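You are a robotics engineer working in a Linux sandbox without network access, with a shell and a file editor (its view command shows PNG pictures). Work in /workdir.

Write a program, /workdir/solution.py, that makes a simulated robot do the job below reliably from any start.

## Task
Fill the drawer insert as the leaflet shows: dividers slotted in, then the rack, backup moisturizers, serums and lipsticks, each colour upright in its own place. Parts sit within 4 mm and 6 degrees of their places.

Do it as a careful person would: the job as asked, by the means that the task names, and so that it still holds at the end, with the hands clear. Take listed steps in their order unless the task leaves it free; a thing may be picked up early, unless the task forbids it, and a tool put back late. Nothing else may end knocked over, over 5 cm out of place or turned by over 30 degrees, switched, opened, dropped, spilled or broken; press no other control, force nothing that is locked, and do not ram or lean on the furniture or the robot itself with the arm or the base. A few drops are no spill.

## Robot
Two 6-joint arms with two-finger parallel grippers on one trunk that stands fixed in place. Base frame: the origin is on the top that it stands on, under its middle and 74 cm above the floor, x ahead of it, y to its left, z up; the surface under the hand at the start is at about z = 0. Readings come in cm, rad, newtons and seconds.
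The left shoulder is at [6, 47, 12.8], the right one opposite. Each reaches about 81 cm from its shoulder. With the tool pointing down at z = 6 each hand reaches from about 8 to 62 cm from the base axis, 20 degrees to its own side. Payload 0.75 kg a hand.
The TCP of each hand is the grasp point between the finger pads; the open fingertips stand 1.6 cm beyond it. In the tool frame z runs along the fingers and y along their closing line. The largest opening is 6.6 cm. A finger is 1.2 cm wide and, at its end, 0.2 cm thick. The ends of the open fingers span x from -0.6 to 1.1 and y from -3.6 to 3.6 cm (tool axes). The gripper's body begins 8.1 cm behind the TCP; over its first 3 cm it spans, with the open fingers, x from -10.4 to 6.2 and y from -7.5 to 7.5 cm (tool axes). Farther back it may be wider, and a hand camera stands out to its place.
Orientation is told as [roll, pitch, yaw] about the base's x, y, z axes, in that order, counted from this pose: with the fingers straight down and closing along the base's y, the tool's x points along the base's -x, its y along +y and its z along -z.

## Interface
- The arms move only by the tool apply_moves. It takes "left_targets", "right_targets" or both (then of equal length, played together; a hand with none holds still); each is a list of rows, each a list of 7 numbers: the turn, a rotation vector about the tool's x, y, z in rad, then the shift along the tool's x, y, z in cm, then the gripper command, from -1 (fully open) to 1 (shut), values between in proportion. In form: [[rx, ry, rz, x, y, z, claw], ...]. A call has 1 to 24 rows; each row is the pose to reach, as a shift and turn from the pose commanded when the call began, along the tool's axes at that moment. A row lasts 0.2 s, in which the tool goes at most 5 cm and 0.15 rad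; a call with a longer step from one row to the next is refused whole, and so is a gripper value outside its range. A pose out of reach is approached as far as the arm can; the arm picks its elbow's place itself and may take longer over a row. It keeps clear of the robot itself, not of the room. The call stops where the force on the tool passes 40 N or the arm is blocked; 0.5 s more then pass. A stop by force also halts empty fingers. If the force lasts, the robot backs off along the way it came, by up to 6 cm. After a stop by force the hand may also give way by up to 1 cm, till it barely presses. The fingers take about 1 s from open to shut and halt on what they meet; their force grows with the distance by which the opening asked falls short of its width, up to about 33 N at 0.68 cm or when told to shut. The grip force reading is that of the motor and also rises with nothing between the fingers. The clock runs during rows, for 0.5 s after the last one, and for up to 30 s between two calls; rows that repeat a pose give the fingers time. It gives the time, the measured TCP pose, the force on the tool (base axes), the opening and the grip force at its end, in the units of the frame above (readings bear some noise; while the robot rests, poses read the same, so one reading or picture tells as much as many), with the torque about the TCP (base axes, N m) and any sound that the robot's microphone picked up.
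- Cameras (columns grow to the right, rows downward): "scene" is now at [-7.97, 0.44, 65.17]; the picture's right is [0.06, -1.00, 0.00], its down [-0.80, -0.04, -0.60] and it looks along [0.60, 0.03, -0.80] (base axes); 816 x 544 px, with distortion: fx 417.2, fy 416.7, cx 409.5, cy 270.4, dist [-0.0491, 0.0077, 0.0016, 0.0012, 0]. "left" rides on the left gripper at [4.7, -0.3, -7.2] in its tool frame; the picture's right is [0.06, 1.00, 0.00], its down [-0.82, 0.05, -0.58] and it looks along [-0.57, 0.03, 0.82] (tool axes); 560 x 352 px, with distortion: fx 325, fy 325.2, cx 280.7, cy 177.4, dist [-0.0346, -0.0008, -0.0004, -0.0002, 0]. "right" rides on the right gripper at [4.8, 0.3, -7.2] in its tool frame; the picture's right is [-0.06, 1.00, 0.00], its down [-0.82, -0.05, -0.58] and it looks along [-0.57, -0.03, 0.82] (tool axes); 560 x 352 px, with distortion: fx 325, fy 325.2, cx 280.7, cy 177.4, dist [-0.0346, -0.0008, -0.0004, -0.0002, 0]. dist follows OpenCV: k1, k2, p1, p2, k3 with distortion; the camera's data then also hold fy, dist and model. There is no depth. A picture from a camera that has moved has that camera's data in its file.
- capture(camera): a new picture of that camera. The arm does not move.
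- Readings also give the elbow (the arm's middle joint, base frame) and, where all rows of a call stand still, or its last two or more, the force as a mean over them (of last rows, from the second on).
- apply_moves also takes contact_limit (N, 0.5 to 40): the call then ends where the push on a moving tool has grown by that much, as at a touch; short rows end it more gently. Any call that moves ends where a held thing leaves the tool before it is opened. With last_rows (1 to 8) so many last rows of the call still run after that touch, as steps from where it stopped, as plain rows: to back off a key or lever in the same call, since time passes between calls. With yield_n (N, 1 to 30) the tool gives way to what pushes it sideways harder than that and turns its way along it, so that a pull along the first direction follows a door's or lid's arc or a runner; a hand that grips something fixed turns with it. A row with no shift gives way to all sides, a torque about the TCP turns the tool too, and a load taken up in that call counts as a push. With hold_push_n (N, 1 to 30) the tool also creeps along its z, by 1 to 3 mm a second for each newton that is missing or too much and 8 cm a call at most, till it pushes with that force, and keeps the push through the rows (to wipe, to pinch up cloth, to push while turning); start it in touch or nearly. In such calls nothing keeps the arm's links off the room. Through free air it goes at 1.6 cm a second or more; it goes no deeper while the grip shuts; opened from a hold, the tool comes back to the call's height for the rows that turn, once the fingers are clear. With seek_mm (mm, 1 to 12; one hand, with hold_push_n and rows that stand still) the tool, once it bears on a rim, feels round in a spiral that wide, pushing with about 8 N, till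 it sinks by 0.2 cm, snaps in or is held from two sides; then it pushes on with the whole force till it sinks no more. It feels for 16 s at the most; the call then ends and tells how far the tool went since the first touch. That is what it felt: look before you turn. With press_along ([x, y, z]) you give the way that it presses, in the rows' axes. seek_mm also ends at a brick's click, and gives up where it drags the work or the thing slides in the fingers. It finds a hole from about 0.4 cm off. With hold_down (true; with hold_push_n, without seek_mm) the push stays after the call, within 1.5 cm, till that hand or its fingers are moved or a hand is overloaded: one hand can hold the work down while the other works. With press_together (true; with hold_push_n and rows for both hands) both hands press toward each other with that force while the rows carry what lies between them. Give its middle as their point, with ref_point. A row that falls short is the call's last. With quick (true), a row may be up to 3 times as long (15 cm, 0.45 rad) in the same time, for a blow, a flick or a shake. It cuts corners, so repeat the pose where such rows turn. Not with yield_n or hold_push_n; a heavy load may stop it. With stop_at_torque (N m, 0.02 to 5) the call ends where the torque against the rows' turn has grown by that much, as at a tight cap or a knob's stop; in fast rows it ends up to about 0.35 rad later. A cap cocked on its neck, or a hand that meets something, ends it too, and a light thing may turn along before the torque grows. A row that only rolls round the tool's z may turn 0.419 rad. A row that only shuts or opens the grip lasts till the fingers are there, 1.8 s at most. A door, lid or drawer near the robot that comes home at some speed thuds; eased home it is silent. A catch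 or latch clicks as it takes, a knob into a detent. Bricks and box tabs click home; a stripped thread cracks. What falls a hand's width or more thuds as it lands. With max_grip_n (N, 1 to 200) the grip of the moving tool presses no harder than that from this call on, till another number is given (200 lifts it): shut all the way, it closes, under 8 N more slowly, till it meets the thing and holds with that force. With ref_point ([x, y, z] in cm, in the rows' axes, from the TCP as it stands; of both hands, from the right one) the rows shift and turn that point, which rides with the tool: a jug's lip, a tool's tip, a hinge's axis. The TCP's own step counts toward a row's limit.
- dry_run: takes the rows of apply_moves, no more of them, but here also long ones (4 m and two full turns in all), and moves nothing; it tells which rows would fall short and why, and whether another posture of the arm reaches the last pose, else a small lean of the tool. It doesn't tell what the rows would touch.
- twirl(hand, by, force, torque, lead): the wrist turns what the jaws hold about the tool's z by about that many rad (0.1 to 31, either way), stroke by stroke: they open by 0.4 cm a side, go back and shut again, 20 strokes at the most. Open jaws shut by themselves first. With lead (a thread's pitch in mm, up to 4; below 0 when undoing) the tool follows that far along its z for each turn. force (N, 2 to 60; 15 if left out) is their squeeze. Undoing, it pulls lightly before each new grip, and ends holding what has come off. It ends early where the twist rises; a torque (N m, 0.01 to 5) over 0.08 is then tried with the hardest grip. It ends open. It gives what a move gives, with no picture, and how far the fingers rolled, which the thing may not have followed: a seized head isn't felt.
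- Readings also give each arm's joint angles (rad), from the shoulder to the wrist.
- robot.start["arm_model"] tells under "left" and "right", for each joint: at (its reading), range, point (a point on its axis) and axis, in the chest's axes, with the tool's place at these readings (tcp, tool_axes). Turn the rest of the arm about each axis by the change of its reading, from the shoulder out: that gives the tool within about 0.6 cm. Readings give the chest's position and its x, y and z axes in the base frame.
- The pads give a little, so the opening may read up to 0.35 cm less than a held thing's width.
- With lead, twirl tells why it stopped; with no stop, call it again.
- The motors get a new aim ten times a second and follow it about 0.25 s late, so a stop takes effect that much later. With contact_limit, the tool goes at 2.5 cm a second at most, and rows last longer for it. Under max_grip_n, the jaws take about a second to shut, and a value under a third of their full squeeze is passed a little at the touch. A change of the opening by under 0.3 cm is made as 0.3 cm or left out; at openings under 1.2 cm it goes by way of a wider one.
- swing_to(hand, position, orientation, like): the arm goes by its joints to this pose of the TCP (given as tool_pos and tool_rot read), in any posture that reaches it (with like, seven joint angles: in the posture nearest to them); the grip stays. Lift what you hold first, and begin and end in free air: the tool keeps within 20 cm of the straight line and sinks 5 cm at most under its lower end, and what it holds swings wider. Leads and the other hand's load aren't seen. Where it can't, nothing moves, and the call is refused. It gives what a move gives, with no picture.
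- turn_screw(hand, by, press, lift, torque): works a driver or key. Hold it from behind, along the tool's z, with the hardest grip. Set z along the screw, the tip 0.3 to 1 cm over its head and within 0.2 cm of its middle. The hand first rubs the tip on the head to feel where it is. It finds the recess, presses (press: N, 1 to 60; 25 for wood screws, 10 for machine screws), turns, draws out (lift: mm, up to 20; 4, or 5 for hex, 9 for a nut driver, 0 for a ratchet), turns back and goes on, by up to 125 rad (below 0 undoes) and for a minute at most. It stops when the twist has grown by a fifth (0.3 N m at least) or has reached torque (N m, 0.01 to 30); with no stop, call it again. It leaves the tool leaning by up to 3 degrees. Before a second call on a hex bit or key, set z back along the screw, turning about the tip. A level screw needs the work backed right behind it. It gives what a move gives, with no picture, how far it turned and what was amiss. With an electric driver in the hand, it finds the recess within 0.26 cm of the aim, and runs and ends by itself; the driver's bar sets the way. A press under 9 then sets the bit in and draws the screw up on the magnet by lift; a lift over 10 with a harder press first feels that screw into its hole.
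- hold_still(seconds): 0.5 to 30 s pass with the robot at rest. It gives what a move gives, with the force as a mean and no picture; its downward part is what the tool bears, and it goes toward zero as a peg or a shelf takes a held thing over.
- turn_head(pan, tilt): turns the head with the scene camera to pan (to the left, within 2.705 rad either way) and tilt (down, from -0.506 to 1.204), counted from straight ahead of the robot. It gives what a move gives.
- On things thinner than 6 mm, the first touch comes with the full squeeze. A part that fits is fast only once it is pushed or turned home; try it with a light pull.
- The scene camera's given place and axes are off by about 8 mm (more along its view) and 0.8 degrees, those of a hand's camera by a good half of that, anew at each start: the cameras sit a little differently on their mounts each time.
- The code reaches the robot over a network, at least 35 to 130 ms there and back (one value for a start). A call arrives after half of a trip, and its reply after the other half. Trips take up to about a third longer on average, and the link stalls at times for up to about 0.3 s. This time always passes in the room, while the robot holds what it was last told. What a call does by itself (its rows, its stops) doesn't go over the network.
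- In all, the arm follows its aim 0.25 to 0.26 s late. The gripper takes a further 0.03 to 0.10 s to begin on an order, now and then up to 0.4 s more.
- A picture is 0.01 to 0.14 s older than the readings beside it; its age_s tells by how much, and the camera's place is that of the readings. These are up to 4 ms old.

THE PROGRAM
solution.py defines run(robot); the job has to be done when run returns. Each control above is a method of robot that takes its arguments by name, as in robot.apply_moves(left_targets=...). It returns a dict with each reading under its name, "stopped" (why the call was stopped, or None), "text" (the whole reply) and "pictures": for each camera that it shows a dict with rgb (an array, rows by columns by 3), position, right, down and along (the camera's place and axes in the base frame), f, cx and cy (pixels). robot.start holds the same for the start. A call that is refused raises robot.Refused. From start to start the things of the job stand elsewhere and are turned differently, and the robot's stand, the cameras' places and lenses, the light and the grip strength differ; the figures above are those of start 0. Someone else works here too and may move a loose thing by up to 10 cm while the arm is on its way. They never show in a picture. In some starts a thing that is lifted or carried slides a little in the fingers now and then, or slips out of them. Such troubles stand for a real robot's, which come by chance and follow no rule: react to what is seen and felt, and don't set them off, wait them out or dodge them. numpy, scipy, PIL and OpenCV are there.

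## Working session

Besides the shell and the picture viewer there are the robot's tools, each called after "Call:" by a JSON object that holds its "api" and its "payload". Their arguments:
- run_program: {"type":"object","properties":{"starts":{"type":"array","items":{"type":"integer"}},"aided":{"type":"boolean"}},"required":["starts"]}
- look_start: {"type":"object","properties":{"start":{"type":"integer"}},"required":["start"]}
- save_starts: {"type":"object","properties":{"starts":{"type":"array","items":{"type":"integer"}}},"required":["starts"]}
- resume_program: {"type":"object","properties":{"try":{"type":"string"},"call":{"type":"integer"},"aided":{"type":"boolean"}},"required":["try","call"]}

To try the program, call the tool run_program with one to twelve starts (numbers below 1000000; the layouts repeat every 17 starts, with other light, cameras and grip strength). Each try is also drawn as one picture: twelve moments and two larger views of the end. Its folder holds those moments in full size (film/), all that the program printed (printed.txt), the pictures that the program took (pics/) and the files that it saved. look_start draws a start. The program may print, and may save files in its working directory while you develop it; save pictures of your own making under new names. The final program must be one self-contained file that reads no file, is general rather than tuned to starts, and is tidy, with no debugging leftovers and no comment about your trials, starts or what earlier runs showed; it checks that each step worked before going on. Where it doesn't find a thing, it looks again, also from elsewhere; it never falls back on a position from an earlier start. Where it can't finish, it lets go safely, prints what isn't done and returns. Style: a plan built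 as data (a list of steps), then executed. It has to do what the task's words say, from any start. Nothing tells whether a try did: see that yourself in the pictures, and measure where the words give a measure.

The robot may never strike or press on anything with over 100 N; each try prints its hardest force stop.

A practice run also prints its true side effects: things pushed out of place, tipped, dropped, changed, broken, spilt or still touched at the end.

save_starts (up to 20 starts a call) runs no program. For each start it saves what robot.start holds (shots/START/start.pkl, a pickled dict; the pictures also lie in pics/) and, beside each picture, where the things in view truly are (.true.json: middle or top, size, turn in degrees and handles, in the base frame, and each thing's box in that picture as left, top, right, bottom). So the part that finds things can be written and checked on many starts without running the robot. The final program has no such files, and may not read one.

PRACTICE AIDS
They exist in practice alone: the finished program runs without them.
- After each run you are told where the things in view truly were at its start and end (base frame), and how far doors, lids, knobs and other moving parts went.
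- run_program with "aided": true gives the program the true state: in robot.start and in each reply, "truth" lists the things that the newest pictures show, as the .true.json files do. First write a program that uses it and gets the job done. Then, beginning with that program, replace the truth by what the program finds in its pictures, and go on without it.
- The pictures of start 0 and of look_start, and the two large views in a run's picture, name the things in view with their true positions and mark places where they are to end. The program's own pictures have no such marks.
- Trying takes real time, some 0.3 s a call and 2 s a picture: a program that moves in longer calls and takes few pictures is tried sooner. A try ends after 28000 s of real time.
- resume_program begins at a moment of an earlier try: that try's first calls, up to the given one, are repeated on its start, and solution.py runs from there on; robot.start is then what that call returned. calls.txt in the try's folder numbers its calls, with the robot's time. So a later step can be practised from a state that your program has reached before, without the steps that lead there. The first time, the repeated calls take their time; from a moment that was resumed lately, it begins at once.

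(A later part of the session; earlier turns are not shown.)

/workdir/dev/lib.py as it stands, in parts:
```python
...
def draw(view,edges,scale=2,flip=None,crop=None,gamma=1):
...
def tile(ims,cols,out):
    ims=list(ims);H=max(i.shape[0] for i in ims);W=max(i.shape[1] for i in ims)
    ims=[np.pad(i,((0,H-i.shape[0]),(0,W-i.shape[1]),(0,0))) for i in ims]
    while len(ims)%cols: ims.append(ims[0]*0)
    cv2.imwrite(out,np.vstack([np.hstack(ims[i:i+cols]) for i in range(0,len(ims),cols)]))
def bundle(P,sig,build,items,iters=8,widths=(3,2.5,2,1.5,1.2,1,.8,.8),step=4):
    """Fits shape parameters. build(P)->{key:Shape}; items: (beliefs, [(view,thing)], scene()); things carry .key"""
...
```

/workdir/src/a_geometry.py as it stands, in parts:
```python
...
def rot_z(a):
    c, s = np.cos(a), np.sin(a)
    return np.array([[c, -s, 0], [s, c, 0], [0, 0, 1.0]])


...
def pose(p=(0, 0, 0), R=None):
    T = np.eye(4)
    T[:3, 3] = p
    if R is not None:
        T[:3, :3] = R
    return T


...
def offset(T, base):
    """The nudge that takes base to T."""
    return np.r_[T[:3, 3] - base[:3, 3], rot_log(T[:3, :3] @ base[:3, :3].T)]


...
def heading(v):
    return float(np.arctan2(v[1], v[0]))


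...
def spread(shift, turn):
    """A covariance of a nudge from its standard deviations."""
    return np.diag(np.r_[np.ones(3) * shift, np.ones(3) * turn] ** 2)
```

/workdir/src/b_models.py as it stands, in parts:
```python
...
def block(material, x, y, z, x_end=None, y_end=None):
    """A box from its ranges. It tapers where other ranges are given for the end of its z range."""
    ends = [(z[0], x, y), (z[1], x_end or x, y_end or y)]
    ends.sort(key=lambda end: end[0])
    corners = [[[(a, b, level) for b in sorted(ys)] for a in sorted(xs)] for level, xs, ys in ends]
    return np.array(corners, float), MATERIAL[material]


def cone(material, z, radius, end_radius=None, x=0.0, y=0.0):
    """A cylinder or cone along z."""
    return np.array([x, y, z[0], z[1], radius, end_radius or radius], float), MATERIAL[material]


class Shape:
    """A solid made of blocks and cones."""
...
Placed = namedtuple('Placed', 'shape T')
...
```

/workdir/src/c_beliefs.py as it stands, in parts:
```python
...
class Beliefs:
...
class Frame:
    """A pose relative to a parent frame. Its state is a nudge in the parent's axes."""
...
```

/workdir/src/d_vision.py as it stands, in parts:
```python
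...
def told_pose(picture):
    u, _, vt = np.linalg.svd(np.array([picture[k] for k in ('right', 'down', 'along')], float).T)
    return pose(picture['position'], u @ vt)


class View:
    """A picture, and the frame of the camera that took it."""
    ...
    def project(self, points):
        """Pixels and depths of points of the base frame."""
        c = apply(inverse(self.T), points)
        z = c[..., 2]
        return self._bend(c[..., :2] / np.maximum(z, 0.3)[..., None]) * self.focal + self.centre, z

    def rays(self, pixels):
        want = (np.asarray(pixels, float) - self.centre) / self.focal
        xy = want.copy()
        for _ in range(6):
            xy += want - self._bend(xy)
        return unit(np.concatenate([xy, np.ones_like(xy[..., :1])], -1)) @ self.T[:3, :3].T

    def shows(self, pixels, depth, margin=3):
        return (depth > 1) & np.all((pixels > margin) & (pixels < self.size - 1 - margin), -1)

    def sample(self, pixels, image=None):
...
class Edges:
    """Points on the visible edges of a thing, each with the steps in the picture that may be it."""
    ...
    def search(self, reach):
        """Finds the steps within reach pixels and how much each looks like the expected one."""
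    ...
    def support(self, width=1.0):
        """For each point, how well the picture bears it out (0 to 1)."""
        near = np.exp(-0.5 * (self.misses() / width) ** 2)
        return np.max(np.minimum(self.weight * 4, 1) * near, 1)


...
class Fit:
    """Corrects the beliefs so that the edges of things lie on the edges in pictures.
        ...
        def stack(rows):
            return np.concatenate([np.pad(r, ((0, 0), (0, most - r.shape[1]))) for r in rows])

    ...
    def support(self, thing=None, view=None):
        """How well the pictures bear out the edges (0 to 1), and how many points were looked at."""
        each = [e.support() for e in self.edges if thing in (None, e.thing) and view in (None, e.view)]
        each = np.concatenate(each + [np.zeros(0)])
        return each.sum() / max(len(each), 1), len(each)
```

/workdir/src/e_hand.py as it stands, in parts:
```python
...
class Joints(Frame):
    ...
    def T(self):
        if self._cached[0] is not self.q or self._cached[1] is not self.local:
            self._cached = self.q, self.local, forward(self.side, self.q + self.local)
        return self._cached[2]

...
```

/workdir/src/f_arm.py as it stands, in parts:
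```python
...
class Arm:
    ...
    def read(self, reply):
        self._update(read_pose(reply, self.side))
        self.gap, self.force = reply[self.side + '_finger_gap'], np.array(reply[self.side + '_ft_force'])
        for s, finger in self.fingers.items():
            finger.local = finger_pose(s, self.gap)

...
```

```bash
cd /workdir; cat dev/lib.py dev/debug.py dev/build.py dev/x_collect.py dev/shapes.py dev/t11.py; git add -A >/dev/null 2>&1; git commit -qm "infrastructure" ; git log --oneline | head -3; cat .gitignore
```

```text
import glob,os,pickle,sys,time,json
sys.path.insert(0,'/workdir/dev')
for _f in sorted(glob.glob('/workdir/src/*.py')): exec(compile(open(_f).read(),_f,'exec'))
np.set_printoptions(precision=3,suppress=True,linewidth=170)
def draw(view,edges,scale=2,flip=None,crop=None,gamma=1):
    im=np.ascontiguousarray((255*(np.clip(view.rgb[...,::-1],0,255)/255)**gamma).astype(np.uint8))
    im=cv2.resize(im,None,fx=scale,fy=scale,interpolation=cv2.INTER_CUBIC)
    for e in edges:
        if e.view is not view: continue
        px=view.project(apply(e.thing.T,e.points))[0]; s=e.support() if hasattr(e,'weight') else np.ones(len(px))
        for p,k in zip(px,s):
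            cv2.circle(im,tuple(int(v) for v in np.round(((p+.5)*scale-.5)*16)),10 if scale<3 else 18,(0,255,0) if k>.4 else (0,0,255),-1,cv2.LINE_AA,4)
    if crop is not None: im=im[int(crop[1]*scale):int(crop[3]*scale),int(crop[0]*scale):int(crop[2]*scale)]
    if view.size[0]<600 if flip is None else flip: im=im[::-1,::-1]
    return np.ascontiguousarray(im)
def render(view,scene,scale=1,alpha=.5,flip=None,gamma=1):
    """picture with the outlines of the rendered models"""
    W,H=(view.size*scale).astype(int);px=(np.stack(np.meshgrid(np.arange(W),np.arange(H)),-1).reshape(-1,2)+.5)/scale-.5
    r=[cast(scene,view.T[:3,3],view.rays(c)) for c in np.array_split(px,max(1,len(px)//30000))]
    d,m,n,o=[np.concatenate(x) for x in zip(*r)];lab=(o*64+m).reshape(H,W);n=n.reshape(H,W,3)
    ed=np.zeros((H,W),bool)
    ed[1:]|=(lab[1:]!=lab[:-1])|(np.sum(n[1:]*n[:-1],2)<.6);ed[:,1:]|=(lab[:,1:]!=lab[:,:-1])|(np.sum(n[:,1:]*n[:,:-1],2)<.6)
    im=draw(view,[],scale,False,None,gamma)[:H,:W];im[ed]=im[ed]*(1-alpha)+np.array([0,255,0])*alpha
    if view.size[0]<600 if flip is None else flip: im=im[::-1,::-1]
    return np.ascontiguousarray(im)
def tile(ims,cols,out):
    ims=list(ims);H=max(i.shape[0] for i in ims);W=max(i.shape[1] for i in ims)
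    ims=[np.pad(i,((0,H-i.shape[0]),(0,W-i.shape[1]),(0,0))) for i in ims]
    while len(ims)%cols: ims.append(ims[0]*0)
    cv2.imwrite(out,np.vstack([np.hstack(ims[i:i+cols]) for i in range(0,len(ims),cols)]))
def bundle(P,sig,build,items,iters=8,widths=(3,2.5,2,1.5,1.2,1,.8,.8),step=4):
    """Fits shape parameters. build(P)->{key:Shape}; items: (beliefs, [(view,thing)], scene()); things carry .key"""
    P0=dict(P);keys=[k for k in P if sig.get(k,.3)>0];n=len(keys)
    Ls=[]
    for B,_,_ in items:
        w,V=np.linalg.eigh(B.cov);Ls.append([V[:,w>1e-10]*np.sqrt(w[w>1e-10]),np.zeros((w>1e-10).sum())])
    for it in range(iters):
        w=widths[min(it,len(widths)-1)]
        S=build(P); D=[build({**P,k:P[k]+1e-5}) for k in keys]
        A=np.diag([1/sig.get(k,.3)**2 for k in keys]);b=A@np.array([P0[k]-P[k] for k in keys]);back=[];sup=[]
        for (B,pairs,scene),Lu in zip(items,Ls):
            L,u=Lu;H=np.eye(len(u));g=-u.copy();C=np.zeros((len(u),n))
            for f in B.frames:
                if getattr(f,'key',None) in S: f.shape=S[f.key]
            for v,th in pairs:
                e=Edges(v,th,scene(v),step)
                if len(e)<5: continue
                e.search(int(3*w+2)); miss=e.misses();Jt,Jc=e.slopes(); J=(Jt@th.jacobian()+Jc@v.frame.jacobian())@L
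                Jp=np.zeros((len(e),n))
                if getattr(th,'key',None) in S:
                  eye=apply(inverse(th.T),v.T[:3,3]);base=th.shape.outline(eye)[0]
                  for k,Sk in enumerate(D):
                    o=Sk[th.key].outline(eye)[0]
                    if len(o)==len(base): Jp[:,k]=np.sum(((o-base)[e.index]/1e-5)@th.T[:3,:3].T*Jt[:,:3],1)
                  sup.append(e.support().mean())
                Jp[np.abs(Jp)>1e3]=0
                p=e.weight*np.exp(-.5*(miss/w)**2);p/=p.sum(1,keepdims=True)+OUTLIER
                W=p.sum(1)[:,None];r=(p*miss).sum(1)
                H+=(J*W).T@J;g+=J.T@r;C+=(J*W).T@Jp;A+=(Jp*W).T@Jp;b+=Jp.T@r
            Hi=np.linalg.inv(H);A-=C.T@Hi@C;b-=C.T@Hi@g;back.append((B,Lu,Hi,g,C))
        d=np.linalg.solve(A,b)*1.2
        for k,x in zip(keys,d): P[k]+=x
        for B,Lu,Hi,g,C in back: du=Hi@(g-C@d);Lu[1]+=du;B.correct(Lu[0]@du)
    S=build(P)
    for B,_,_ in items:
        for f in B.frames:
            if getattr(f,'key',None) in S: f.shape=S[f.key]
    print('support',round(np.mean(sup),3),{k:round(float(P[k]),3) for k in keys})
    return P
def note(*a): pass
class Try:
    """the recorded calls of a try; reply(n) has its pictures loaded"""
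    def __init__(s,run):
        s.dir=glob.glob(f'/workdir/runs/{run}/')[0];s.calls=[]
        with open(s.dir+'replies.pkl','rb') as f:
            try:
                while 1: s.calls.append(pickle.load(f))
            except (EOFError,pickle.UnpicklingError): pass
        files=sorted(glob.glob(s.dir+'pics/*.png'),key=lambda f:int(os.path.basename(f).split('_')[0]));s.files={}
        for c in('left','right','scene'):
            mine=[f for f in files if f.endswith(c+'.png')];want=[n for n,k in enumerate(s.calls) if c in k[2].get('pictures',{})]
            s.files.update({(n,c):f for n,f in zip(want,mine)})
    def reply(s,n):
        r=dict(s.calls[n][2])
        r['pictures']={c:dict(p,rgb=cv2.imread(s.files[n,c])[...,::-1].copy()) for c,p in r.get('pictures',{}).items()}
        return r
    def pics(s):
        return [(int(w[0][1:-1]),w[2],w[3]) for w in map(str.split,open(s.dir+'notes.txt')) if w[1]=='PIC']
import pickle as _pickle, time as _time
_LOG=[None];_REC=[None]
def note(*a):
    if _LOG[0] is None: _LOG[0]=open('notes.txt','w')
    with np.printoptions(precision=3,suppress=True,linewidth=200):
        print(f'[{_REC[0].n}]',*[round(x,3) if isinstance(x,float) else x for x in a if not(isinstance(x,str) and '_tool_pos' in x)],file=_LOG[0],flush=True)
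class Recorder:
    def __init__(s,robot):
        s.r=robot;s.Refused=robot.Refused;s.start=robot.start;s.f=open('replies.pkl','wb');s.n=0;s.keep('start',{},robot.start)
    def keep(s,name,kw,reply):
        r=dict(reply);r['pictures']={c:{k:v for k,v in p.items() if k!='rgb'} for c,p in (reply.get('pictures') or {}).items()}
        _pickle.dump((name,kw,r),s.f);s.f.flush()
    def __getattr__(s,name):
        def call(**kw):
            s.n+=1
            try: reply=getattr(s.r,name)(**kw)
            except s.Refused as e:
                s.keep(name,kw,dict(refused=str(e)));raise
            s.keep(name,kw,reply);return reply
        return call
_run=run
def run(robot):
    _REC[0]=Recorder(robot)
    _run(_REC[0])
"""build.py [final | experiment.py]"""
import glob,sys,ast
s=''.join(open(f).read().rstrip('\n')+'\n\n\n' for f in sorted(glob.glob('/workdir/src/*.py'))).rstrip('\n')+'\n'
if sys.argv[1:]==['final']: s=''.join(l for l in s.splitlines(True) if not l.rstrip().endswith('#DBG'))
else: s+=''.join('\n'+open(f).read() for f in sys.argv[1:])+'\n'+open('/workdir/dev/debug.py').read()
ast.parse(s);open('/workdir/solution.py','w').write(s);print(len(s.splitlines()),'lines')
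def run(robot):
    B=Beliefs();arms={s:Arm(robot,B,s) for s in SHOULDERS}
    truth=robot.start['truth']
    def go(a,T): a.follow(a.sweep(a.solve(T)),.7)
    def snap(c,tag): robot.capture(camera=c);note('PIC',c,tag)
    def radial(a,p,lean,turn=0): return pose(p,rot_z(heading(np.array(p)-SHOULDERS[a.side])+turn)@rot_y(-lean)@TOOL_DOWN)
    def aim_at(a,p,dist,tilt,turn):
        R=rot_z(heading(np.array(p)-SHOULDERS[a.side])+turn)@rot_y(.61-tilt)@TOOL_DOWN
        cam=pose((0,0,0),R)@a.told_mount
        return pose(np.array(p)-dist*cam[:3,2]-cam[:3,3],R)
    for a in arms.values(): go(a,radial(a,(22,SHOULDERS[a.side][1]*.85,30),0))
    snap('scene','rest')
    for a in arms.values():
        sg=np.sign(SHOULDERS[a.side][1])
        go(a,radial(a,(24,sg*22,22),0))
        for g in(6.6,4.3,2.3): a.set_gap(g);snap(a.side,'finger')
        a.set_gap(6.6)
        for tilt,turn in((.6,0),(.6,sg*.8),(.9,-sg*.3)): go(a,aim_at(a,(39,5,2),30,tilt,turn));snap(a.side,'insert')
        for k,t in enumerate(truth):
            c=np.array(t['centre'])
            if t['name']=='drawer insert' or (c[1]>0)!=(sg>0) or k in(2,3,5): continue
            for tilt,turn in((.35,.5),(.7,-.9),(1.0,0)):
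                for dist in range(14,40):
                    T=aim_at(a,c,dist,tilt,turn)
                    if T[2,3]>13.5: break
                if leeway(a.solve(T))>0 and 10<T[0,3]<46 and abs(T[1,3])<52 and a.solve(T)[2]<2.4:
                    go(a,T);snap(a.side,k)
        if sg<0:
            for p in((30,-20,4),(22,-25,4)): go(a,aim_at(a,p,28,.9,0));snap(a.side,'lips')
        go(a,radial(a,(22,SHOULDERS[a.side][1]*.85,30),0))
exec(open('/workdir/dev/lib.py').read())
P=dict(jr=2.7,jb=2.62,jl=3.3,jh=4.8,jv=.12, sr=1.85,s1=4.7,s2=5.3,r2=1.6,s3=5.7,cr=1.1,s4=7.,br=.62,s5=8.6,s6=9.,r6=.3,sv=.2, lr=.95,lb=.92,b0=2.3,b1=2.7,lh=7.4,
 L=14.35,t=.2,h=2.8,nw=.23,nd=1.4,np=7.1,S=7.05,n0=-6.,n1=0.,sd=1.4, RL=13.85,RW=2.35,RH=4.2,hp=5.4,hr=1.3,ht=4.2, mx0=18.5,mx1=50.5,my0=-38.,my1=47.,
 hl=11.,hy=9.,hw=.6,hx0=20.3,hx1=26.7,hz=.8,kx=4.3,ky0=-22.6,ky1=-12.6)
JARS=['white','blue','pink','green'];SER=['brown','black','yellow','teal']
def build(P):
    g=P.get;S={}
    for c in JARS:
        m=c+' jar';S[m]=Shape(cone(m,(0.15,g('jl')),g('jb')),cone(m,(g('jl'),g('jh')-g('jv')),g('jr')),cone(m,(g('jh')-g('jv'),g('jh')),g('jr'),g('jr')-g('jv')))
    for c in SER:
        m=c+' serum';S[m]=Shape(cone(m,(g('sv'),g('s1')),g('sr')),cone(m,(g('s1'),g('s2')),g('sr'),g('r2')),cone(m,(g('s2'),g('s3')),g('r2'),g('cr')),cone('steel',(g('s3'),g('s4')),g('cr')),cone('rubber',(g('s4'),g('s5')),g('br')),cone('rubber',(g('s5'),g('s6')),g('br'),g('r6')))
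    m='red lipstick';S[m]=Shape(cone(m,(0,g('b0')),g('lb')),cone('gold',(g('b0'),g('b1')),g('lr')),cone(m,(g('b1'),g('lh')),g('lr')))
    t=(-g('t'),g('t'));w=g('nw');e=[-g('L'),-g('np')-w,-g('np')+w,-w,w,g('np')-w,g('np')+w,g('L')]
    S['long']=Shape(block('divider',(e[0],e[-1]),t,(0,g('nd'))),*[block('divider',e[k:k+2],t,(g('nd'),g('h'))) for k in(0,2,4,6)])
    e=[-g('S'),g('n0')-w,g('n0')+w,g('n1')-w,g('n1')+w,g('S')]
    S['short']=Shape(block('divider',(e[0],e[-1]),t,(g('sd'),g('h'))),*[block('divider',e[k:k+2],t,(0,g('sd'))) for k in(0,2,4)])
    S['rack']=Shape(block('rack',(-g('RL'),g('RL')),(-g('RW'),g('RW')),(0,g('RH'))),*[cone('hole',(g('RH')-.05,g('ht')),g('hr'),x=k*g('hp')) for k in range(-2,3)])
    S['mat']=Shape(block('mat',(g('mx0'),g('mx1')),(g('my0'),g('my1')),(0,.9)),*[block('holder',(g('hx0'),g('hx1')),(5.4+s-g('hw'),5.4+s+g('hw')),(.9,.9+g('hz'))) for s in(g('hl'),-g('hy'))],
       *[block('holder',(43.6+s*g('kx')-g('hw'),43.6+s*g('kx')+g('hw')),(g('ky0'),g('ky1')),(.9,.9+g('hz'))) for s in(1,-1)])
    S['insert']=INS
    return S
INS=insert_shape();TABLE=Placed(Shape(block('table',(-12,68),(-58,62),(-3,0))),pose())
KEYS=['insert','long','long','short','short','short']+[c+' jar' for c in JARS]+[c+' serum' for c in SER]+['rack','red lipstick']
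def truth_poses(truth):
    out=[]
    for k,t in zip(KEYS,truth):
        yaw=np.radians(t['yaw']+(90 if k=='insert' else 0));c=np.array(t['centre'])
        out.append(None if t['tilt']>1 else pose((c[0],c[1],t['foot_top_z'][0]),rot_z(yaw)))
    return out
class R: pass
def views(run,start):
    """(picture, camera pose, robot parts) of a try, from the running calibration"""
    truth=json.load(open(f'shots/{start}/pics/000_scene.true.json'));truth=truth if isinstance(truth,list) else truth['things'];Ts=truth_poses(truth)
    R.start=pickle.load(open(f'shots/{start}/start.pkl','rb'));B=Beliefs();S=build(P)
    th=[Frame(B,None,T,spread((.04,.04,.02),(.001,.001,.004)),S[k]) for k,T in zip(KEYS,Ts) if T is not None];arms={s:Arm(R,B,s) for s in SHOULDERS}
    if os.path.exists(f'runs/{run}/replies.pkl'):
        t=Try(run);seq=[(c,tag,t.reply(n)['pictures'][c],t.calls[n-1][2]) for n,c,tag in t.pics() if c!='scene']
    else: seq=[(e['cam'],e['name'],e['pic'],e['last']) for e in pickle.load(open(f'runs/{run}/log.pkl','rb')) if e['cam']!='scene']
    out=[]
    for c,tag,pic,last in seq:
        a=arms[c];a.read(last);v=a.view(pic);sc=lambda:[TABLE,Placed(S['mat'],pose((0,Ts[1][1,3]-5.4,0)))]+[Placed(f.shape,f.T) for f in th]+a.parts()
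        if tag=='finger':
            if a.gap>1: Fit(B,[(v,f) for f in a.fingers.values()],a.parts,3)
            continue
        F=Fit(B,[(v,f) for f in (th[:1] if tag=='insert' else th[:6])],sc,3)
        out.append((pic,v.T,a.parts(),Ts,tag,B.doubt(a.shot)))
    return out
if __name__=='__main__':
    if os.path.exists('dev/P.pkl') and len(sys.argv)>1: P.update(pickle.load(open('dev/P.pkl','rb')))
    V=views('007_start0',0)+views('007_start4',4)+views('004_start1',1)[::3]+views('004_start5',5)[::3];S=build(P);items=[]
    for pic,T,parts,Ts,tag,cov in V:
        B=Beliefs();v=View(pic,Frame(B,None,T,cov+spread(.03,.001)));th=[]
        for k,Tk in list(zip(KEYS,Ts))+[('mat',pose((0,Ts[1][1,3]-5.4,0)))]:
            if Tk is not None: f=Frame(B,None,Tk,spread((.04,.04,.02),(.001,.001,.004)),S[k]);f.key=k;th.append(f)
        items.append((B,[(v,f) for f in th],lambda v,th=th,parts=parts:[TABLE]+[Placed(f.shape,f.T) for f in th]+parts))
    sig=dict(jv=0,mx0=1,mx1=1,my0=1,my1=1,hy=.5,kx=.5)
    P=bundle(P,sig,build,items,8,(5,4,3,2,1.5,1.2,1,1) if len(sys.argv)<2 else (3,2,1.5,1.2,1,1,1,1));pickle.dump(P,open('dev/P.pkl','wb'))
    ims=[]
    for tag,nth,size in(('14',0,130),('14',1,130),('14',2,130),('4',0,130),('4',1,130),('4',4,130),('11',1,90),('7',1,90),('15',0,90),('1',0,130),('1',1,130),('13',0,90)):
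        k=[k for k,x in enumerate(V) if x[4]==tag][nth];v=items[k][1][0][0]
        ed=[Edges(v,f,items[k][2](0)) for _,f in items[k][1]];ed=[e for e in ed if len(e)]
        for e in ed: e.search(4)
        ims.append(draw(v,ed,200/size,crop=(280-size,176-size*.8,280+size,176+size*.8)))
    tile(ims,4,'v/a.png')
exec(open('/workdir/dev/lib.py').read())
GROUND=Placed(Shape(block('table',(-12,68),(-58,62),(-3,0)),block('mat',(18.5,50.5),(-38,47),(0,.9))),pose())
class R: pass
for r in(1,3,5):
    R.start=pickle.load(open(f'shots/{r}/start.pkl','rb'));L=pickle.load(open(f'runs/004_start{r}/log.pkl','rb'))
    B=Beliefs();ins=Frame(B,None,pose((39.7,5.4,.9)),spread((.3,.3,.05),(.002,.002,.01)),insert_shape())
    for side in('left','right'):
        a=Arm(R,B,side);sc=lambda:[GROUND,Placed(ins.shape,ins.T)]+a.parts();t=time.time()
        for e in [e for e in L if e['cam']==side and e['name']=='finger'][:3]:
            a.read(e['last']);v=a.view(e['pic']);F=Fit(B,[(v,f) for f in a.fingers.values()],lambda:a.parts(),3)
            print(f'{F.support()[0]:.2f}',end=' ')
        print(r,side,'mount',offset(a.camera.local,a.told_mount),np.sqrt(np.diag(B.cov)[a.camera.slot]))
        out=[]
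        for e in [e for e in L if e['cam']==side and e['name']=='insert']:
            a.read(e['last']);v=a.view(e['pic']);T0=a.tool.T;F=Fit(B,[(v,ins)],sc,4 if not out else 2)
            d=offset(a.tool.T,T0);out.append((F.support()[0],norm(F.moved),norm(d[:3]),norm(d[3:])*57))
        print(np.array2string(np.array(out).T,precision=2,max_line_width=200))
        print(' offsets',a.joints.local,'mount',offset(a.camera.local,a.told_mount),'tcp err',offset(a.tool.T,forward(side,a.q)),round(time.time()-t,1))
runs
shots
v
pics
start0
*.pkl
__pycache__bash: git: command not found
bash: git: command not found
```

View /workdir/start0/pics/000_scene.png

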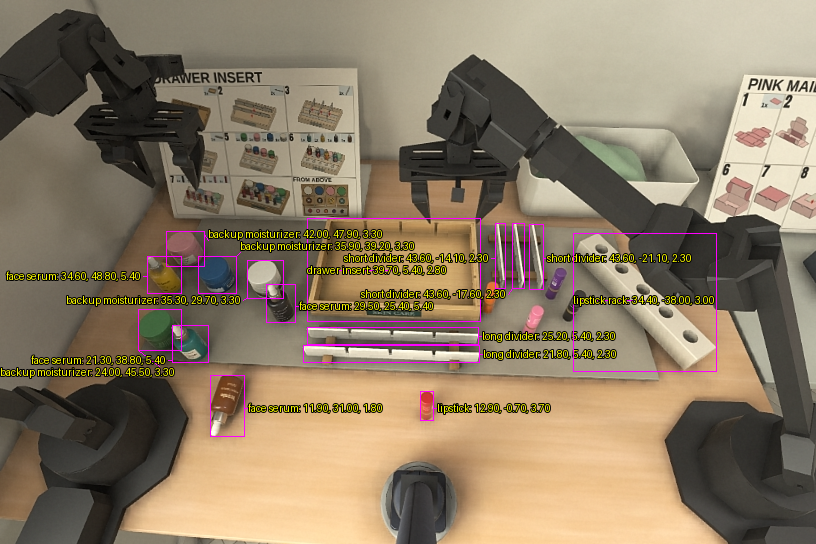

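```bash
cd /workdir; mkdir -p bak; cp -r src bak/src_001
cat > src/b_parts.py <<'EOF'
# Every part has its origin under its middle. The insert's x points to its back wall.
PAINT = 0.004
RIM, FLOOR = 3.7, 0.8
OUTER, INNER = (10.3, 14.9), (9.42, 14.0)
GROOVE_DEPTH, GROOVE_HALF = 0.41, 0.237
LONG_GROOVES, SHORT_GROOVES = (2.755, -3.24), (7.1, 0.0, -7.1)
DIVIDER_HALF, DIVIDER_HEIGHT, NOTCH_HALF = 0.21, 2.8, 0.26
LONG_HALF, SHORT_HALF, SHORT_NOTCHES = 14.33, 7.05, (-5.9, 0.1)
RACK_HALF, RACK_HEIGHT, HOLE_PITCH, HOLE_FLOOR = (13.8, 2.32), 4.1, 5.2, 0.6
MAT_HALF, MAT_HEIGHT = (16.5, 43.7), 0.9


def insert_shape():
    (X, Y), (x, y), tall, deep = OUTER, INNER, (0.07, RIM), (FLOOR, RIM + PAINT)
    solids = [block('wood', (-x, x), (-y, y), (0.07, FLOOR)), block('label', (-X - 0.03, -X), (-4.82, 4.82), (0.87, 2.96))]
    for s in (1, -1):
        solids += [block('wood', (s * x, s * X), (-Y, Y), tall), block('wood', (-X, X), (s * y, s * Y), tall)]
        solids += [block('groove', (g - GROOVE_HALF, g + GROOVE_HALF), (s * (y - PAINT), s * (y + GROOVE_DEPTH)), deep)
                   for g in LONG_GROOVES]
    solids += [block('groove', (x - PAINT, x + GROOVE_DEPTH), (g - GROOVE_HALF, g + GROOVE_HALF), deep) for g in SHORT_GROOVES]
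    return Shape(*solids)


def divider_shape(half, notches, notches_up):
    halves = [(0.0, DIVIDER_HEIGHT / 2), (DIVIDER_HEIGHT / 2, DIVIDER_HEIGHT)]
    whole, notched = halves if notches_up else halves[::-1]
    ends = [-half] + [x + s * NOTCH_HALF for x in sorted(notches) for s in (-1, 1)] + [half]
    across = (-DIVIDER_HALF, DIVIDER_HALF)
    return Shape(block('divider', (-half, half), across, whole),
                 *[block('divider', span, across, notched) for span in zip(ends[::2], ends[1::2])])


def rack_shape():
    (x, y), z = RACK_HALF, RACK_HEIGHT
    return Shape(block('rack', (-x, x), (-y, y), (0.0, z)),
                 *[cone('hole', (z - 0.05, z + 0.05), 1.2, x=k * HOLE_PITCH) for k in range(-2, 3)])


def jar_shape(paint):
    return Shape(cone(paint, (0.15, 3.0), 2.66), cone(paint, (3.0, 4.7), 2.7), cone(paint, (4.7, 4.8), 2.7, 2.6))


def serum_shape(paint):
    return Shape(cone(paint, (0.07, 5.1), 1.79), cone(paint, (5.1, 5.8), 1.79, 1.02), cone('steel', (5.8, 7.05), 1.02),
                 cone('rubber', (7.05, 8.45), 0.57), cone('rubber', (8.45, 9.0), 0.57, 0.35))


def lipstick_shape(paint):
    return Shape(cone(paint, (0.0, 2.72), 0.89), cone('gold', (2.72, 3.27), 0.92), cone(paint, (3.27, 7.43), 0.92))


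def holder_shape(bars, half):
    return Shape(*[block('holder', (s * bars - 0.8, s * bars + 0.8), (-half, half), (0.0, 0.93)) for s in (1, -1)])


MAT = Shape(block('mat', (-MAT_HALF[0], MAT_HALF[0]), (-MAT_HALF[1], MAT_HALF[1]), (0.0, MAT_HEIGHT)))
EOF
cat > dev/t13.py <<'EOF'
exec(open('/workdir/dev/lib.py').read())
# scene camera calibrated on the true things; then the mat is fitted
def truth(n):
    t=json.load(open(f'shots/{n}/pics/000_scene.true.json'));return t if isinstance(t,list) else t['things']
ims=[]
for n in range(17):
    S=pickle.load(open(f'shots/{n}/start.pkl','rb'));tr=truth(n);B=Beliefs();pic=S['pictures']['scene']
    v=View(pic,Frame(B,None,told_pose(pic),spread(.6,.01)))
    sh=[insert_shape()]+[divider_shape(LONG_HALF,SHORT_GROOVES,True)]*2+[divider_shape(SHORT_HALF,SHORT_NOTCHES,False)]*3+[jar_shape(c+' jar') for c in('white','blue','pink','green')]
    th=[Frame(B,None,pose((*t['centre'][:2],t['foot_top_z'][0]),rot_z(np.radians(t['yaw']+(90 if k==0 else 0)))),spread(.03,.002),s) for k,(t,s) in enumerate(zip(tr,sh)) if t['tilt']<1]
    mat=Frame(B,None,pose((35.9,5.35,0)),spread((1.5,2,.02),(.001,.001,.02)),MAT)
    tab=Placed(Shape(block('table',(-8,70),(-56,62),(-3,0))),pose())
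    sc=lambda:[tab]+[Placed(f.shape,f.T) for f in th+[mat]]
    F=Fit(B,[(v,f) for f in th],sc,3);G=Fit(B,[(v,mat)],sc,3)
    print(n,round(F.support()[0],2),round(G.support()[0],2),offset(v.T,told_pose(pic)),mat.T[:2,3],round(heading(mat.T[:3,0]),3),tr[0]['centre'],tr[0]['yaw'],v.T[:3,3])
    pickle.dump((v.T,mat.T),open(f'shots/{n}/cal.pkl','wb'))
    # top view
    xs=np.arange(90,-20,-.4);ys=np.arange(75,-75,-.4);P=np.stack([xs[:,None]+0*ys,ys+0*xs[:,None],0*xs[:,None]+0*ys],-1)
    px,d=v.project(P);im=v.sample(px)[...,::-1].astype(np.uint8).copy();im[~v.shows(px,d,0)]=0
    im[::25]=im[::25]*.6;im[:,np.round((75-np.arange(70,-71,-10))/.4).astype(int)]//=2
    cv2.putText(im,str(n),(5,20),0,.7,(0,255,0),2);ims.append(im)
tile([ims[k] for k in(0,1,2,3,4,5,8,10,11,14,15,16)],4,'v/a.png')
EOF
export OMP_NUM_THREADS=1; rm -f v/a.png; python3 dev/t13.py
```

```text
0 0.74 0.43 [ 0.154 -0.713  0.281  0.016  0.007 -0.006] [36.124  5.367] -0.001 [39.7, 5.4, 2.8] -90.0 [-7.816 -0.273 65.451]
1 0.75 0.35 [ 0.933 -0.154 -0.737 -0.003  0.003 -0.007] [34.881  4.427] 0.0 [39.7, 5.4, 2.8] -90.0 [-6.917  1.266 64.733]
2 0.7 0.44 [-0.613 -0.263  1.523 -0.008  0.    -0.001] [35.377  4.354] 0.003 [39.0, 5.2, 2.8] -90.0 [-8.433  0.677 66.943]
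3 0.78 0.41 [-0.82  -0.393  0.462  0.001 -0.    -0.013] [36.103  5.654] -0.001 [39.7, 5.4, 2.8] -90.0 [-9.21  -0.443 65.152]
4 0.71 0.4 [ 0.371 -0.473 -0.001 -0.018 -0.004 -0.009] [36.106  6.541] -0.0 [39.7, 0.4, 2.8] -90.0 [-9.159 -0.573 63.619]
5 0.75 0.35 [-0.256 -0.471 -0.331  0.005  0.006  0.01 ] [34.822  4.476] 0.002 [39.7, 5.4, 2.8] -90.0 [-8.726  0.169 64.299]
6 0.73 0.47 [ 0.827 -0.261 -0.834  0.01  -0.003  0.001] [36.105  5.519] 0.001 [39.7, 5.4, 2.8] -90.0 [-8.813  0.219 62.706]
7 0.77 0.43 [ 0.195 -0.281  0.794 -0.009 -0.006  0.002] [36.094  5.884] -0.001 [39.7, 5.4, 2.8] -90.0 [-8.525  0.479 65.174]
8 0.73 0.45 [-0.307 -0.075  0.629  0.007  0.015 -0.003] [36.105  5.453] 0.0 [39.7, 5.4, 2.8] -90.0 [-9.017  0.215 64.989]
9 0.76 0.35 [-1.057 -0.47   0.782  0.009 -0.007  0.007] [34.901  5.7  ] 0.0 [39.7, 5.4, 2.8] -90.0 [-8.747  0.61  66.402]
10 0.75 0.33 [ 0.211 -0.381 -0.192  0.005  0.001  0.007] [34.805  5.588] 0.0 [39.7, 5.4, 2.8] -90.0 [-8.659  0.379 64.038]
11 0.66 0.45 [ 1.02   0.049 -0.183  0.004 -0.008  0.003] [36.083  4.313] -0.001 [36.3, 4.6, 3.2] -89.0 [-7.83   0.719 64.057]
12 0.71 0.44 [-0.533 -0.307  0.531  0.013 -0.003  0.003] [36.1    5.684] 0.0 [39.2, 6.6, 2.8] -92.0 [-8.853  0.483 65.331]
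13 0.76 0.35 [ 0.911 -0.555 -1.004 -0.001 -0.002 -0.002] [34.881  5.669] 0.0 [39.7, 5.4, 2.8] -90.0 [-7.969  0.325 63.226]
14 0.73 0.49 [-0.711  0.535  1.011  0.01   0.006 -0.013] [36.1   5.43] -0.0 [39.7, 5.4, 2.8] -90.0 [-8.731  0.755 66.121]
15 0.73 0.48 [ 0.491  0.029 -0.354  0.011 -0.013  0.008] [36.082  0.387] -0.0 [38.0, 3.1, 2.8] -91.0 [-7.469 -0.881 64.896]
16 0.78 0.47 [ 0.574 -0.046 -1.969  0.007  0.007 -0.001] [36.068  5.603] -0.0 [39.7, 5.4, 2.8] -90.0 [-8.126  1.134 62.491]
```

View /workdir/v/a.png

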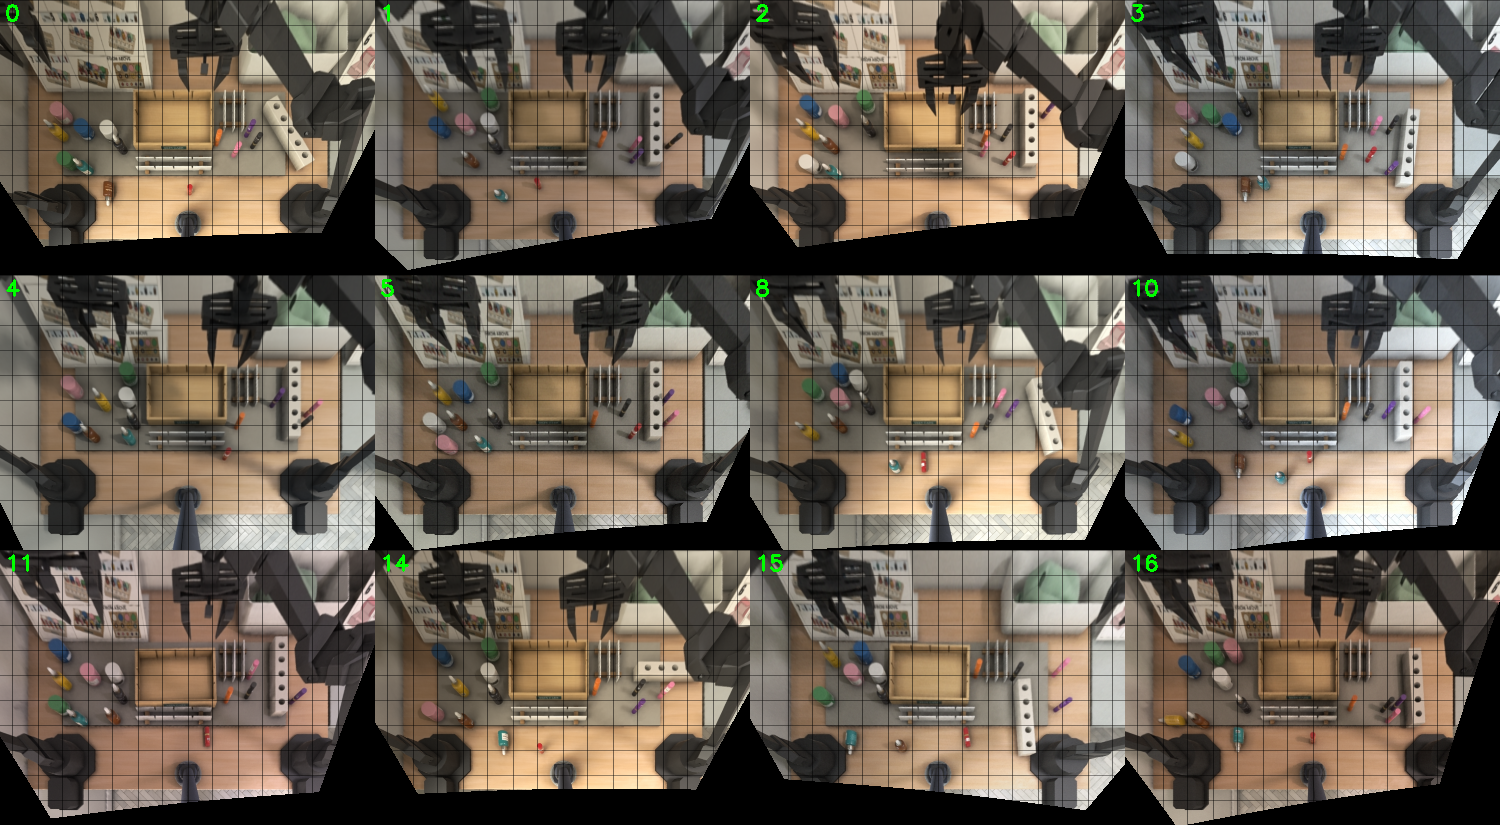

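```bash
cd /workdir; export OMP_NUM_THREADS=1; cat > dev/t14.py <<'EOF'
exec(open('/workdir/dev/lib.py').read())
def sv(n):
    S=pickle.load(open(f'shots/{n}/start.pkl','rb'));B=Beliefs();T,_=pickle.load(open(f'shots/{n}/cal.pkl','rb'))
    return B,View(S['pictures']['scene'],Frame(B,None,T,spread(.03,.0005)))
B,v=sv(0)
def at(px,axis,val):
    r=v.rays(np.array(px,float));o=v.T[:3,3];return o+r*(val-o[axis])/r[axis]
bl,br=at((172,218),2,0),at((362,218),2,0);print(bl,br,at((357,68),1,br[1]))
print('basket',at((530,212),2,0),at((690,212),2,0),[at((520,165),2,z) for z in(8,10,12)],[at((698,183),2,z) for z in(8,10,12)])
print('table',at((0,487),2,0),at((400,532),2,0),at((772,420),2,0),at((400,160),2,0),at((150,200),2,0))
P=dict(mx=15.9,my=43.1)
def build(P): return {'mat':Shape(block('mat',(-P['mx'],P['mx']),(-P['my'],P['my']),(0,.9)))}
tab=Placed(Shape(block('table',(-8,70),(-56,62),(-3,0))),pose());items=[]
for n in range(17):
    B,v=sv(n);m=Frame(B,None,pose((35.5,0.1 if n==15 else 5.0,0)),spread((.5,.5,.01),(.0005,.0005,.005)));m.key='mat';items.append((B,[(v,m)],lambda v,m=m:[tab,Placed(m.shape,m.T)]))
P=bundle(P,{},build,items,8,(4,3,2,1.5,1,1,1,1))
print(np.array([[*it[1][0][1].T[:2,3],heading(it[1][0][1].T[:3,0])] for it in items]).T)
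ims=[]
for n in(0,4,15,11):
    v,m=items[n][1][0];e=Edges(v,m,items[n][2](0),4);e.search(4);ims.append(draw(v,[e],1))
tile(ims,2,'v/a.png')
EOF
rm v/a.png; python3 dev/t14.py
```

```text
[53.352 56.909  0.   ] [54.474 14.19   0.   ] [69.068 14.19  25.89 ]
basket [ 57.567 -22.255   0.   ] [ 59.125 -57.677   0.   ] [array([ 63.471, -19.213,   8.   ]), array([ 60.989, -18.553,  10.   ]), array([ 58.508, -17.894,  12.   ])] [array([ 59.49 , -55.381,   8.   ]), array([ 57.147, -53.463,  10.   ]), array([ 54.804, -51.544,  12.   ])]
table [-1.647 62.352  0.   ] [-3.266  2.331  0.   ] [ 13.739 -54.966   0.   ] [74.316  7.202  0.   ] [58.957 64.671  0.   ]
support 0.354 {'mx': 17.082, 'my': 44.149}
[[35.605 35.421 35.983 35.494 35.287 35.366 35.323 35.997 35.425 35.496 35.347 35.469 35.269 35.397 35.609 35.519 35.553]
 [ 5.515  4.969  4.852  5.474  5.895  5.04   5.015  5.657  5.592  5.353  5.062  4.866  5.091  4.98   5.606  0.591  5.418]
 [-0.002 -0.    -0.003 -0.001  0.001  0.    -0.     0.01   0.    -0.001 -0.001 -0.    -0.    -0.001 -0.    -0.001 -0.001]]
```

View /workdir/v/a.png

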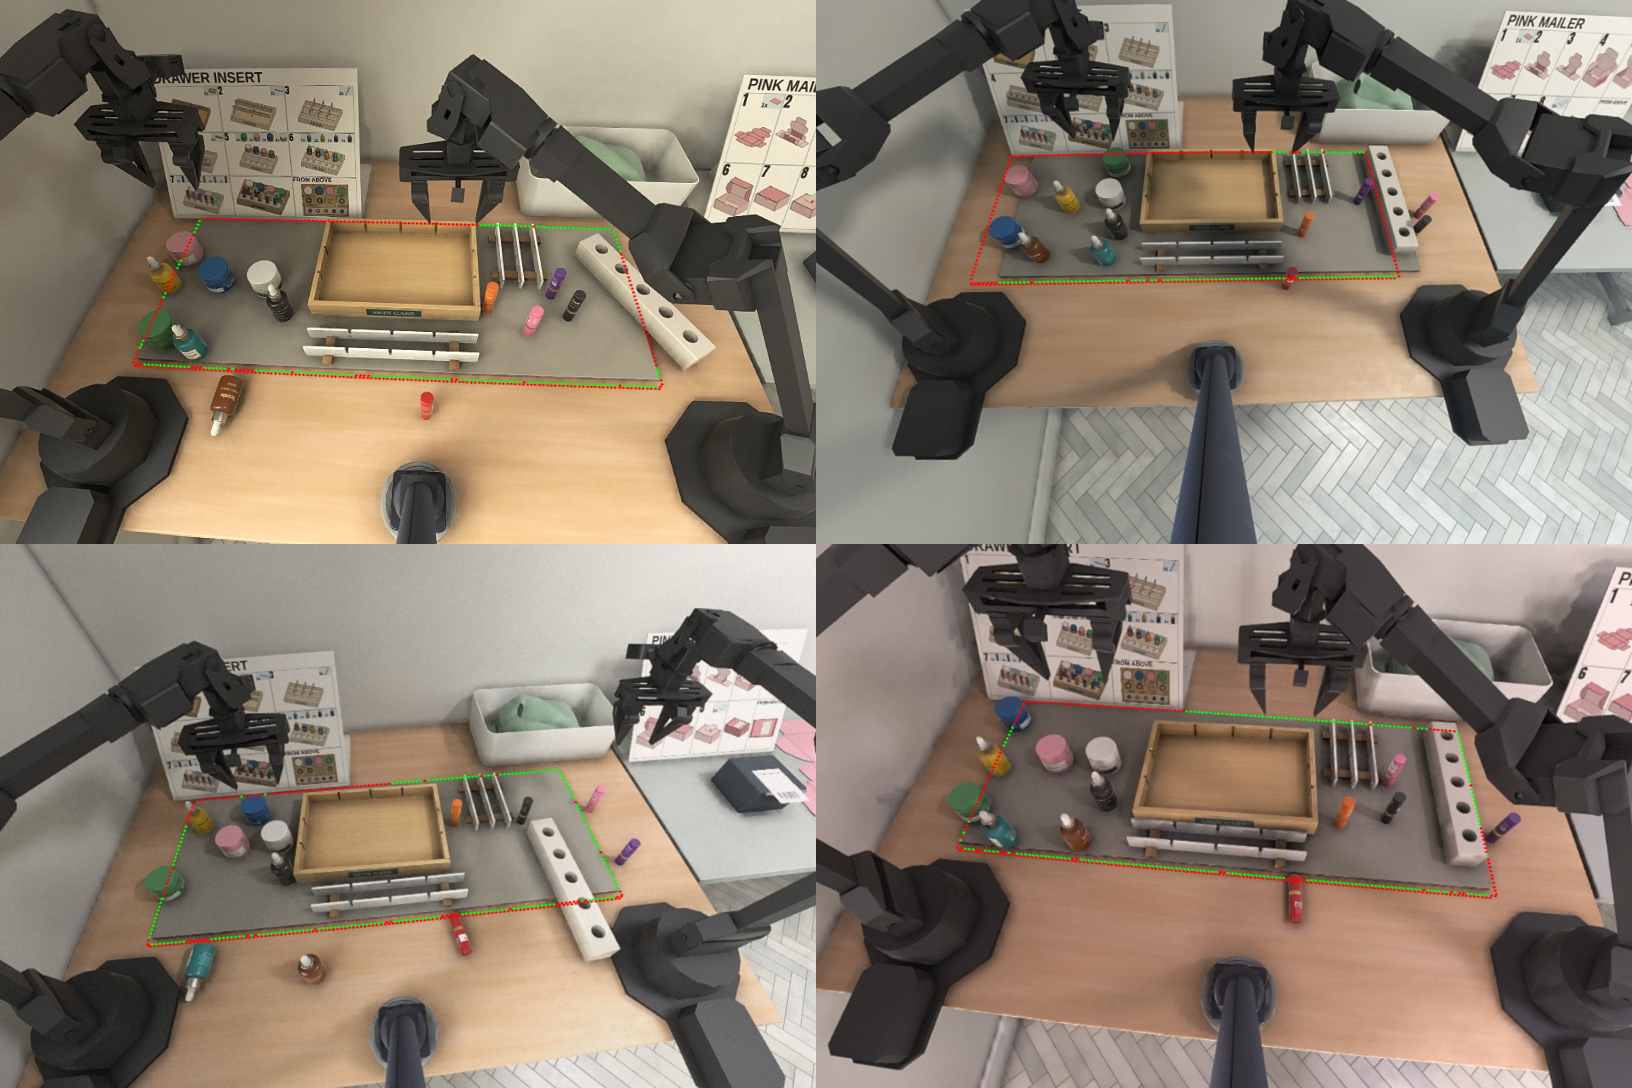

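```bash
cd /workdir; export OMP_NUM_THREADS=1; cat > dev/t15.py <<'EOF'
exec(open('/workdir/dev/lib.py').read())
def sv(n):
    S=pickle.load(open(f'shots/{n}/start.pkl','rb'));B=Beliefs();T,_=pickle.load(open(f'shots/{n}/cal.pkl','rb'))
    return B,View(S['pictures']['scene'],Frame(B,None,T,spread(.03,.0005)))
ims=[]
for n,dy in((1,0),(6,0),(4,-5),(15,-5)):
  B,v=sv(n)
  for cx,cy in((19.4,-38.3+dy),(19.4,49+dy),(52.4,-38.3+dy)):
    xs=cx+np.arange(4,-4,-.025);ys=cy+np.arange(4,-4,-.025);P=np.stack([xs[:,None]+0*ys,ys+0*xs[:,None],.9+0*xs[:,None]+0*ys],-1)
    px,d=v.project(P);im=v.sample(px,v.rgb)[...,::-1].astype(np.uint8).copy()
    for k in range(0,320,40): im[k,::4]=(0,0,255) if k==160 else (0,255,0);im[::4,k]=(0,0,255) if k==160 else (0,255,0)
    ims.append(im[40:280])
tile(ims,3,'v/a.png')
EOF
rm v/a.png; python3 dev/t15.py
```

```text
(no output)
```

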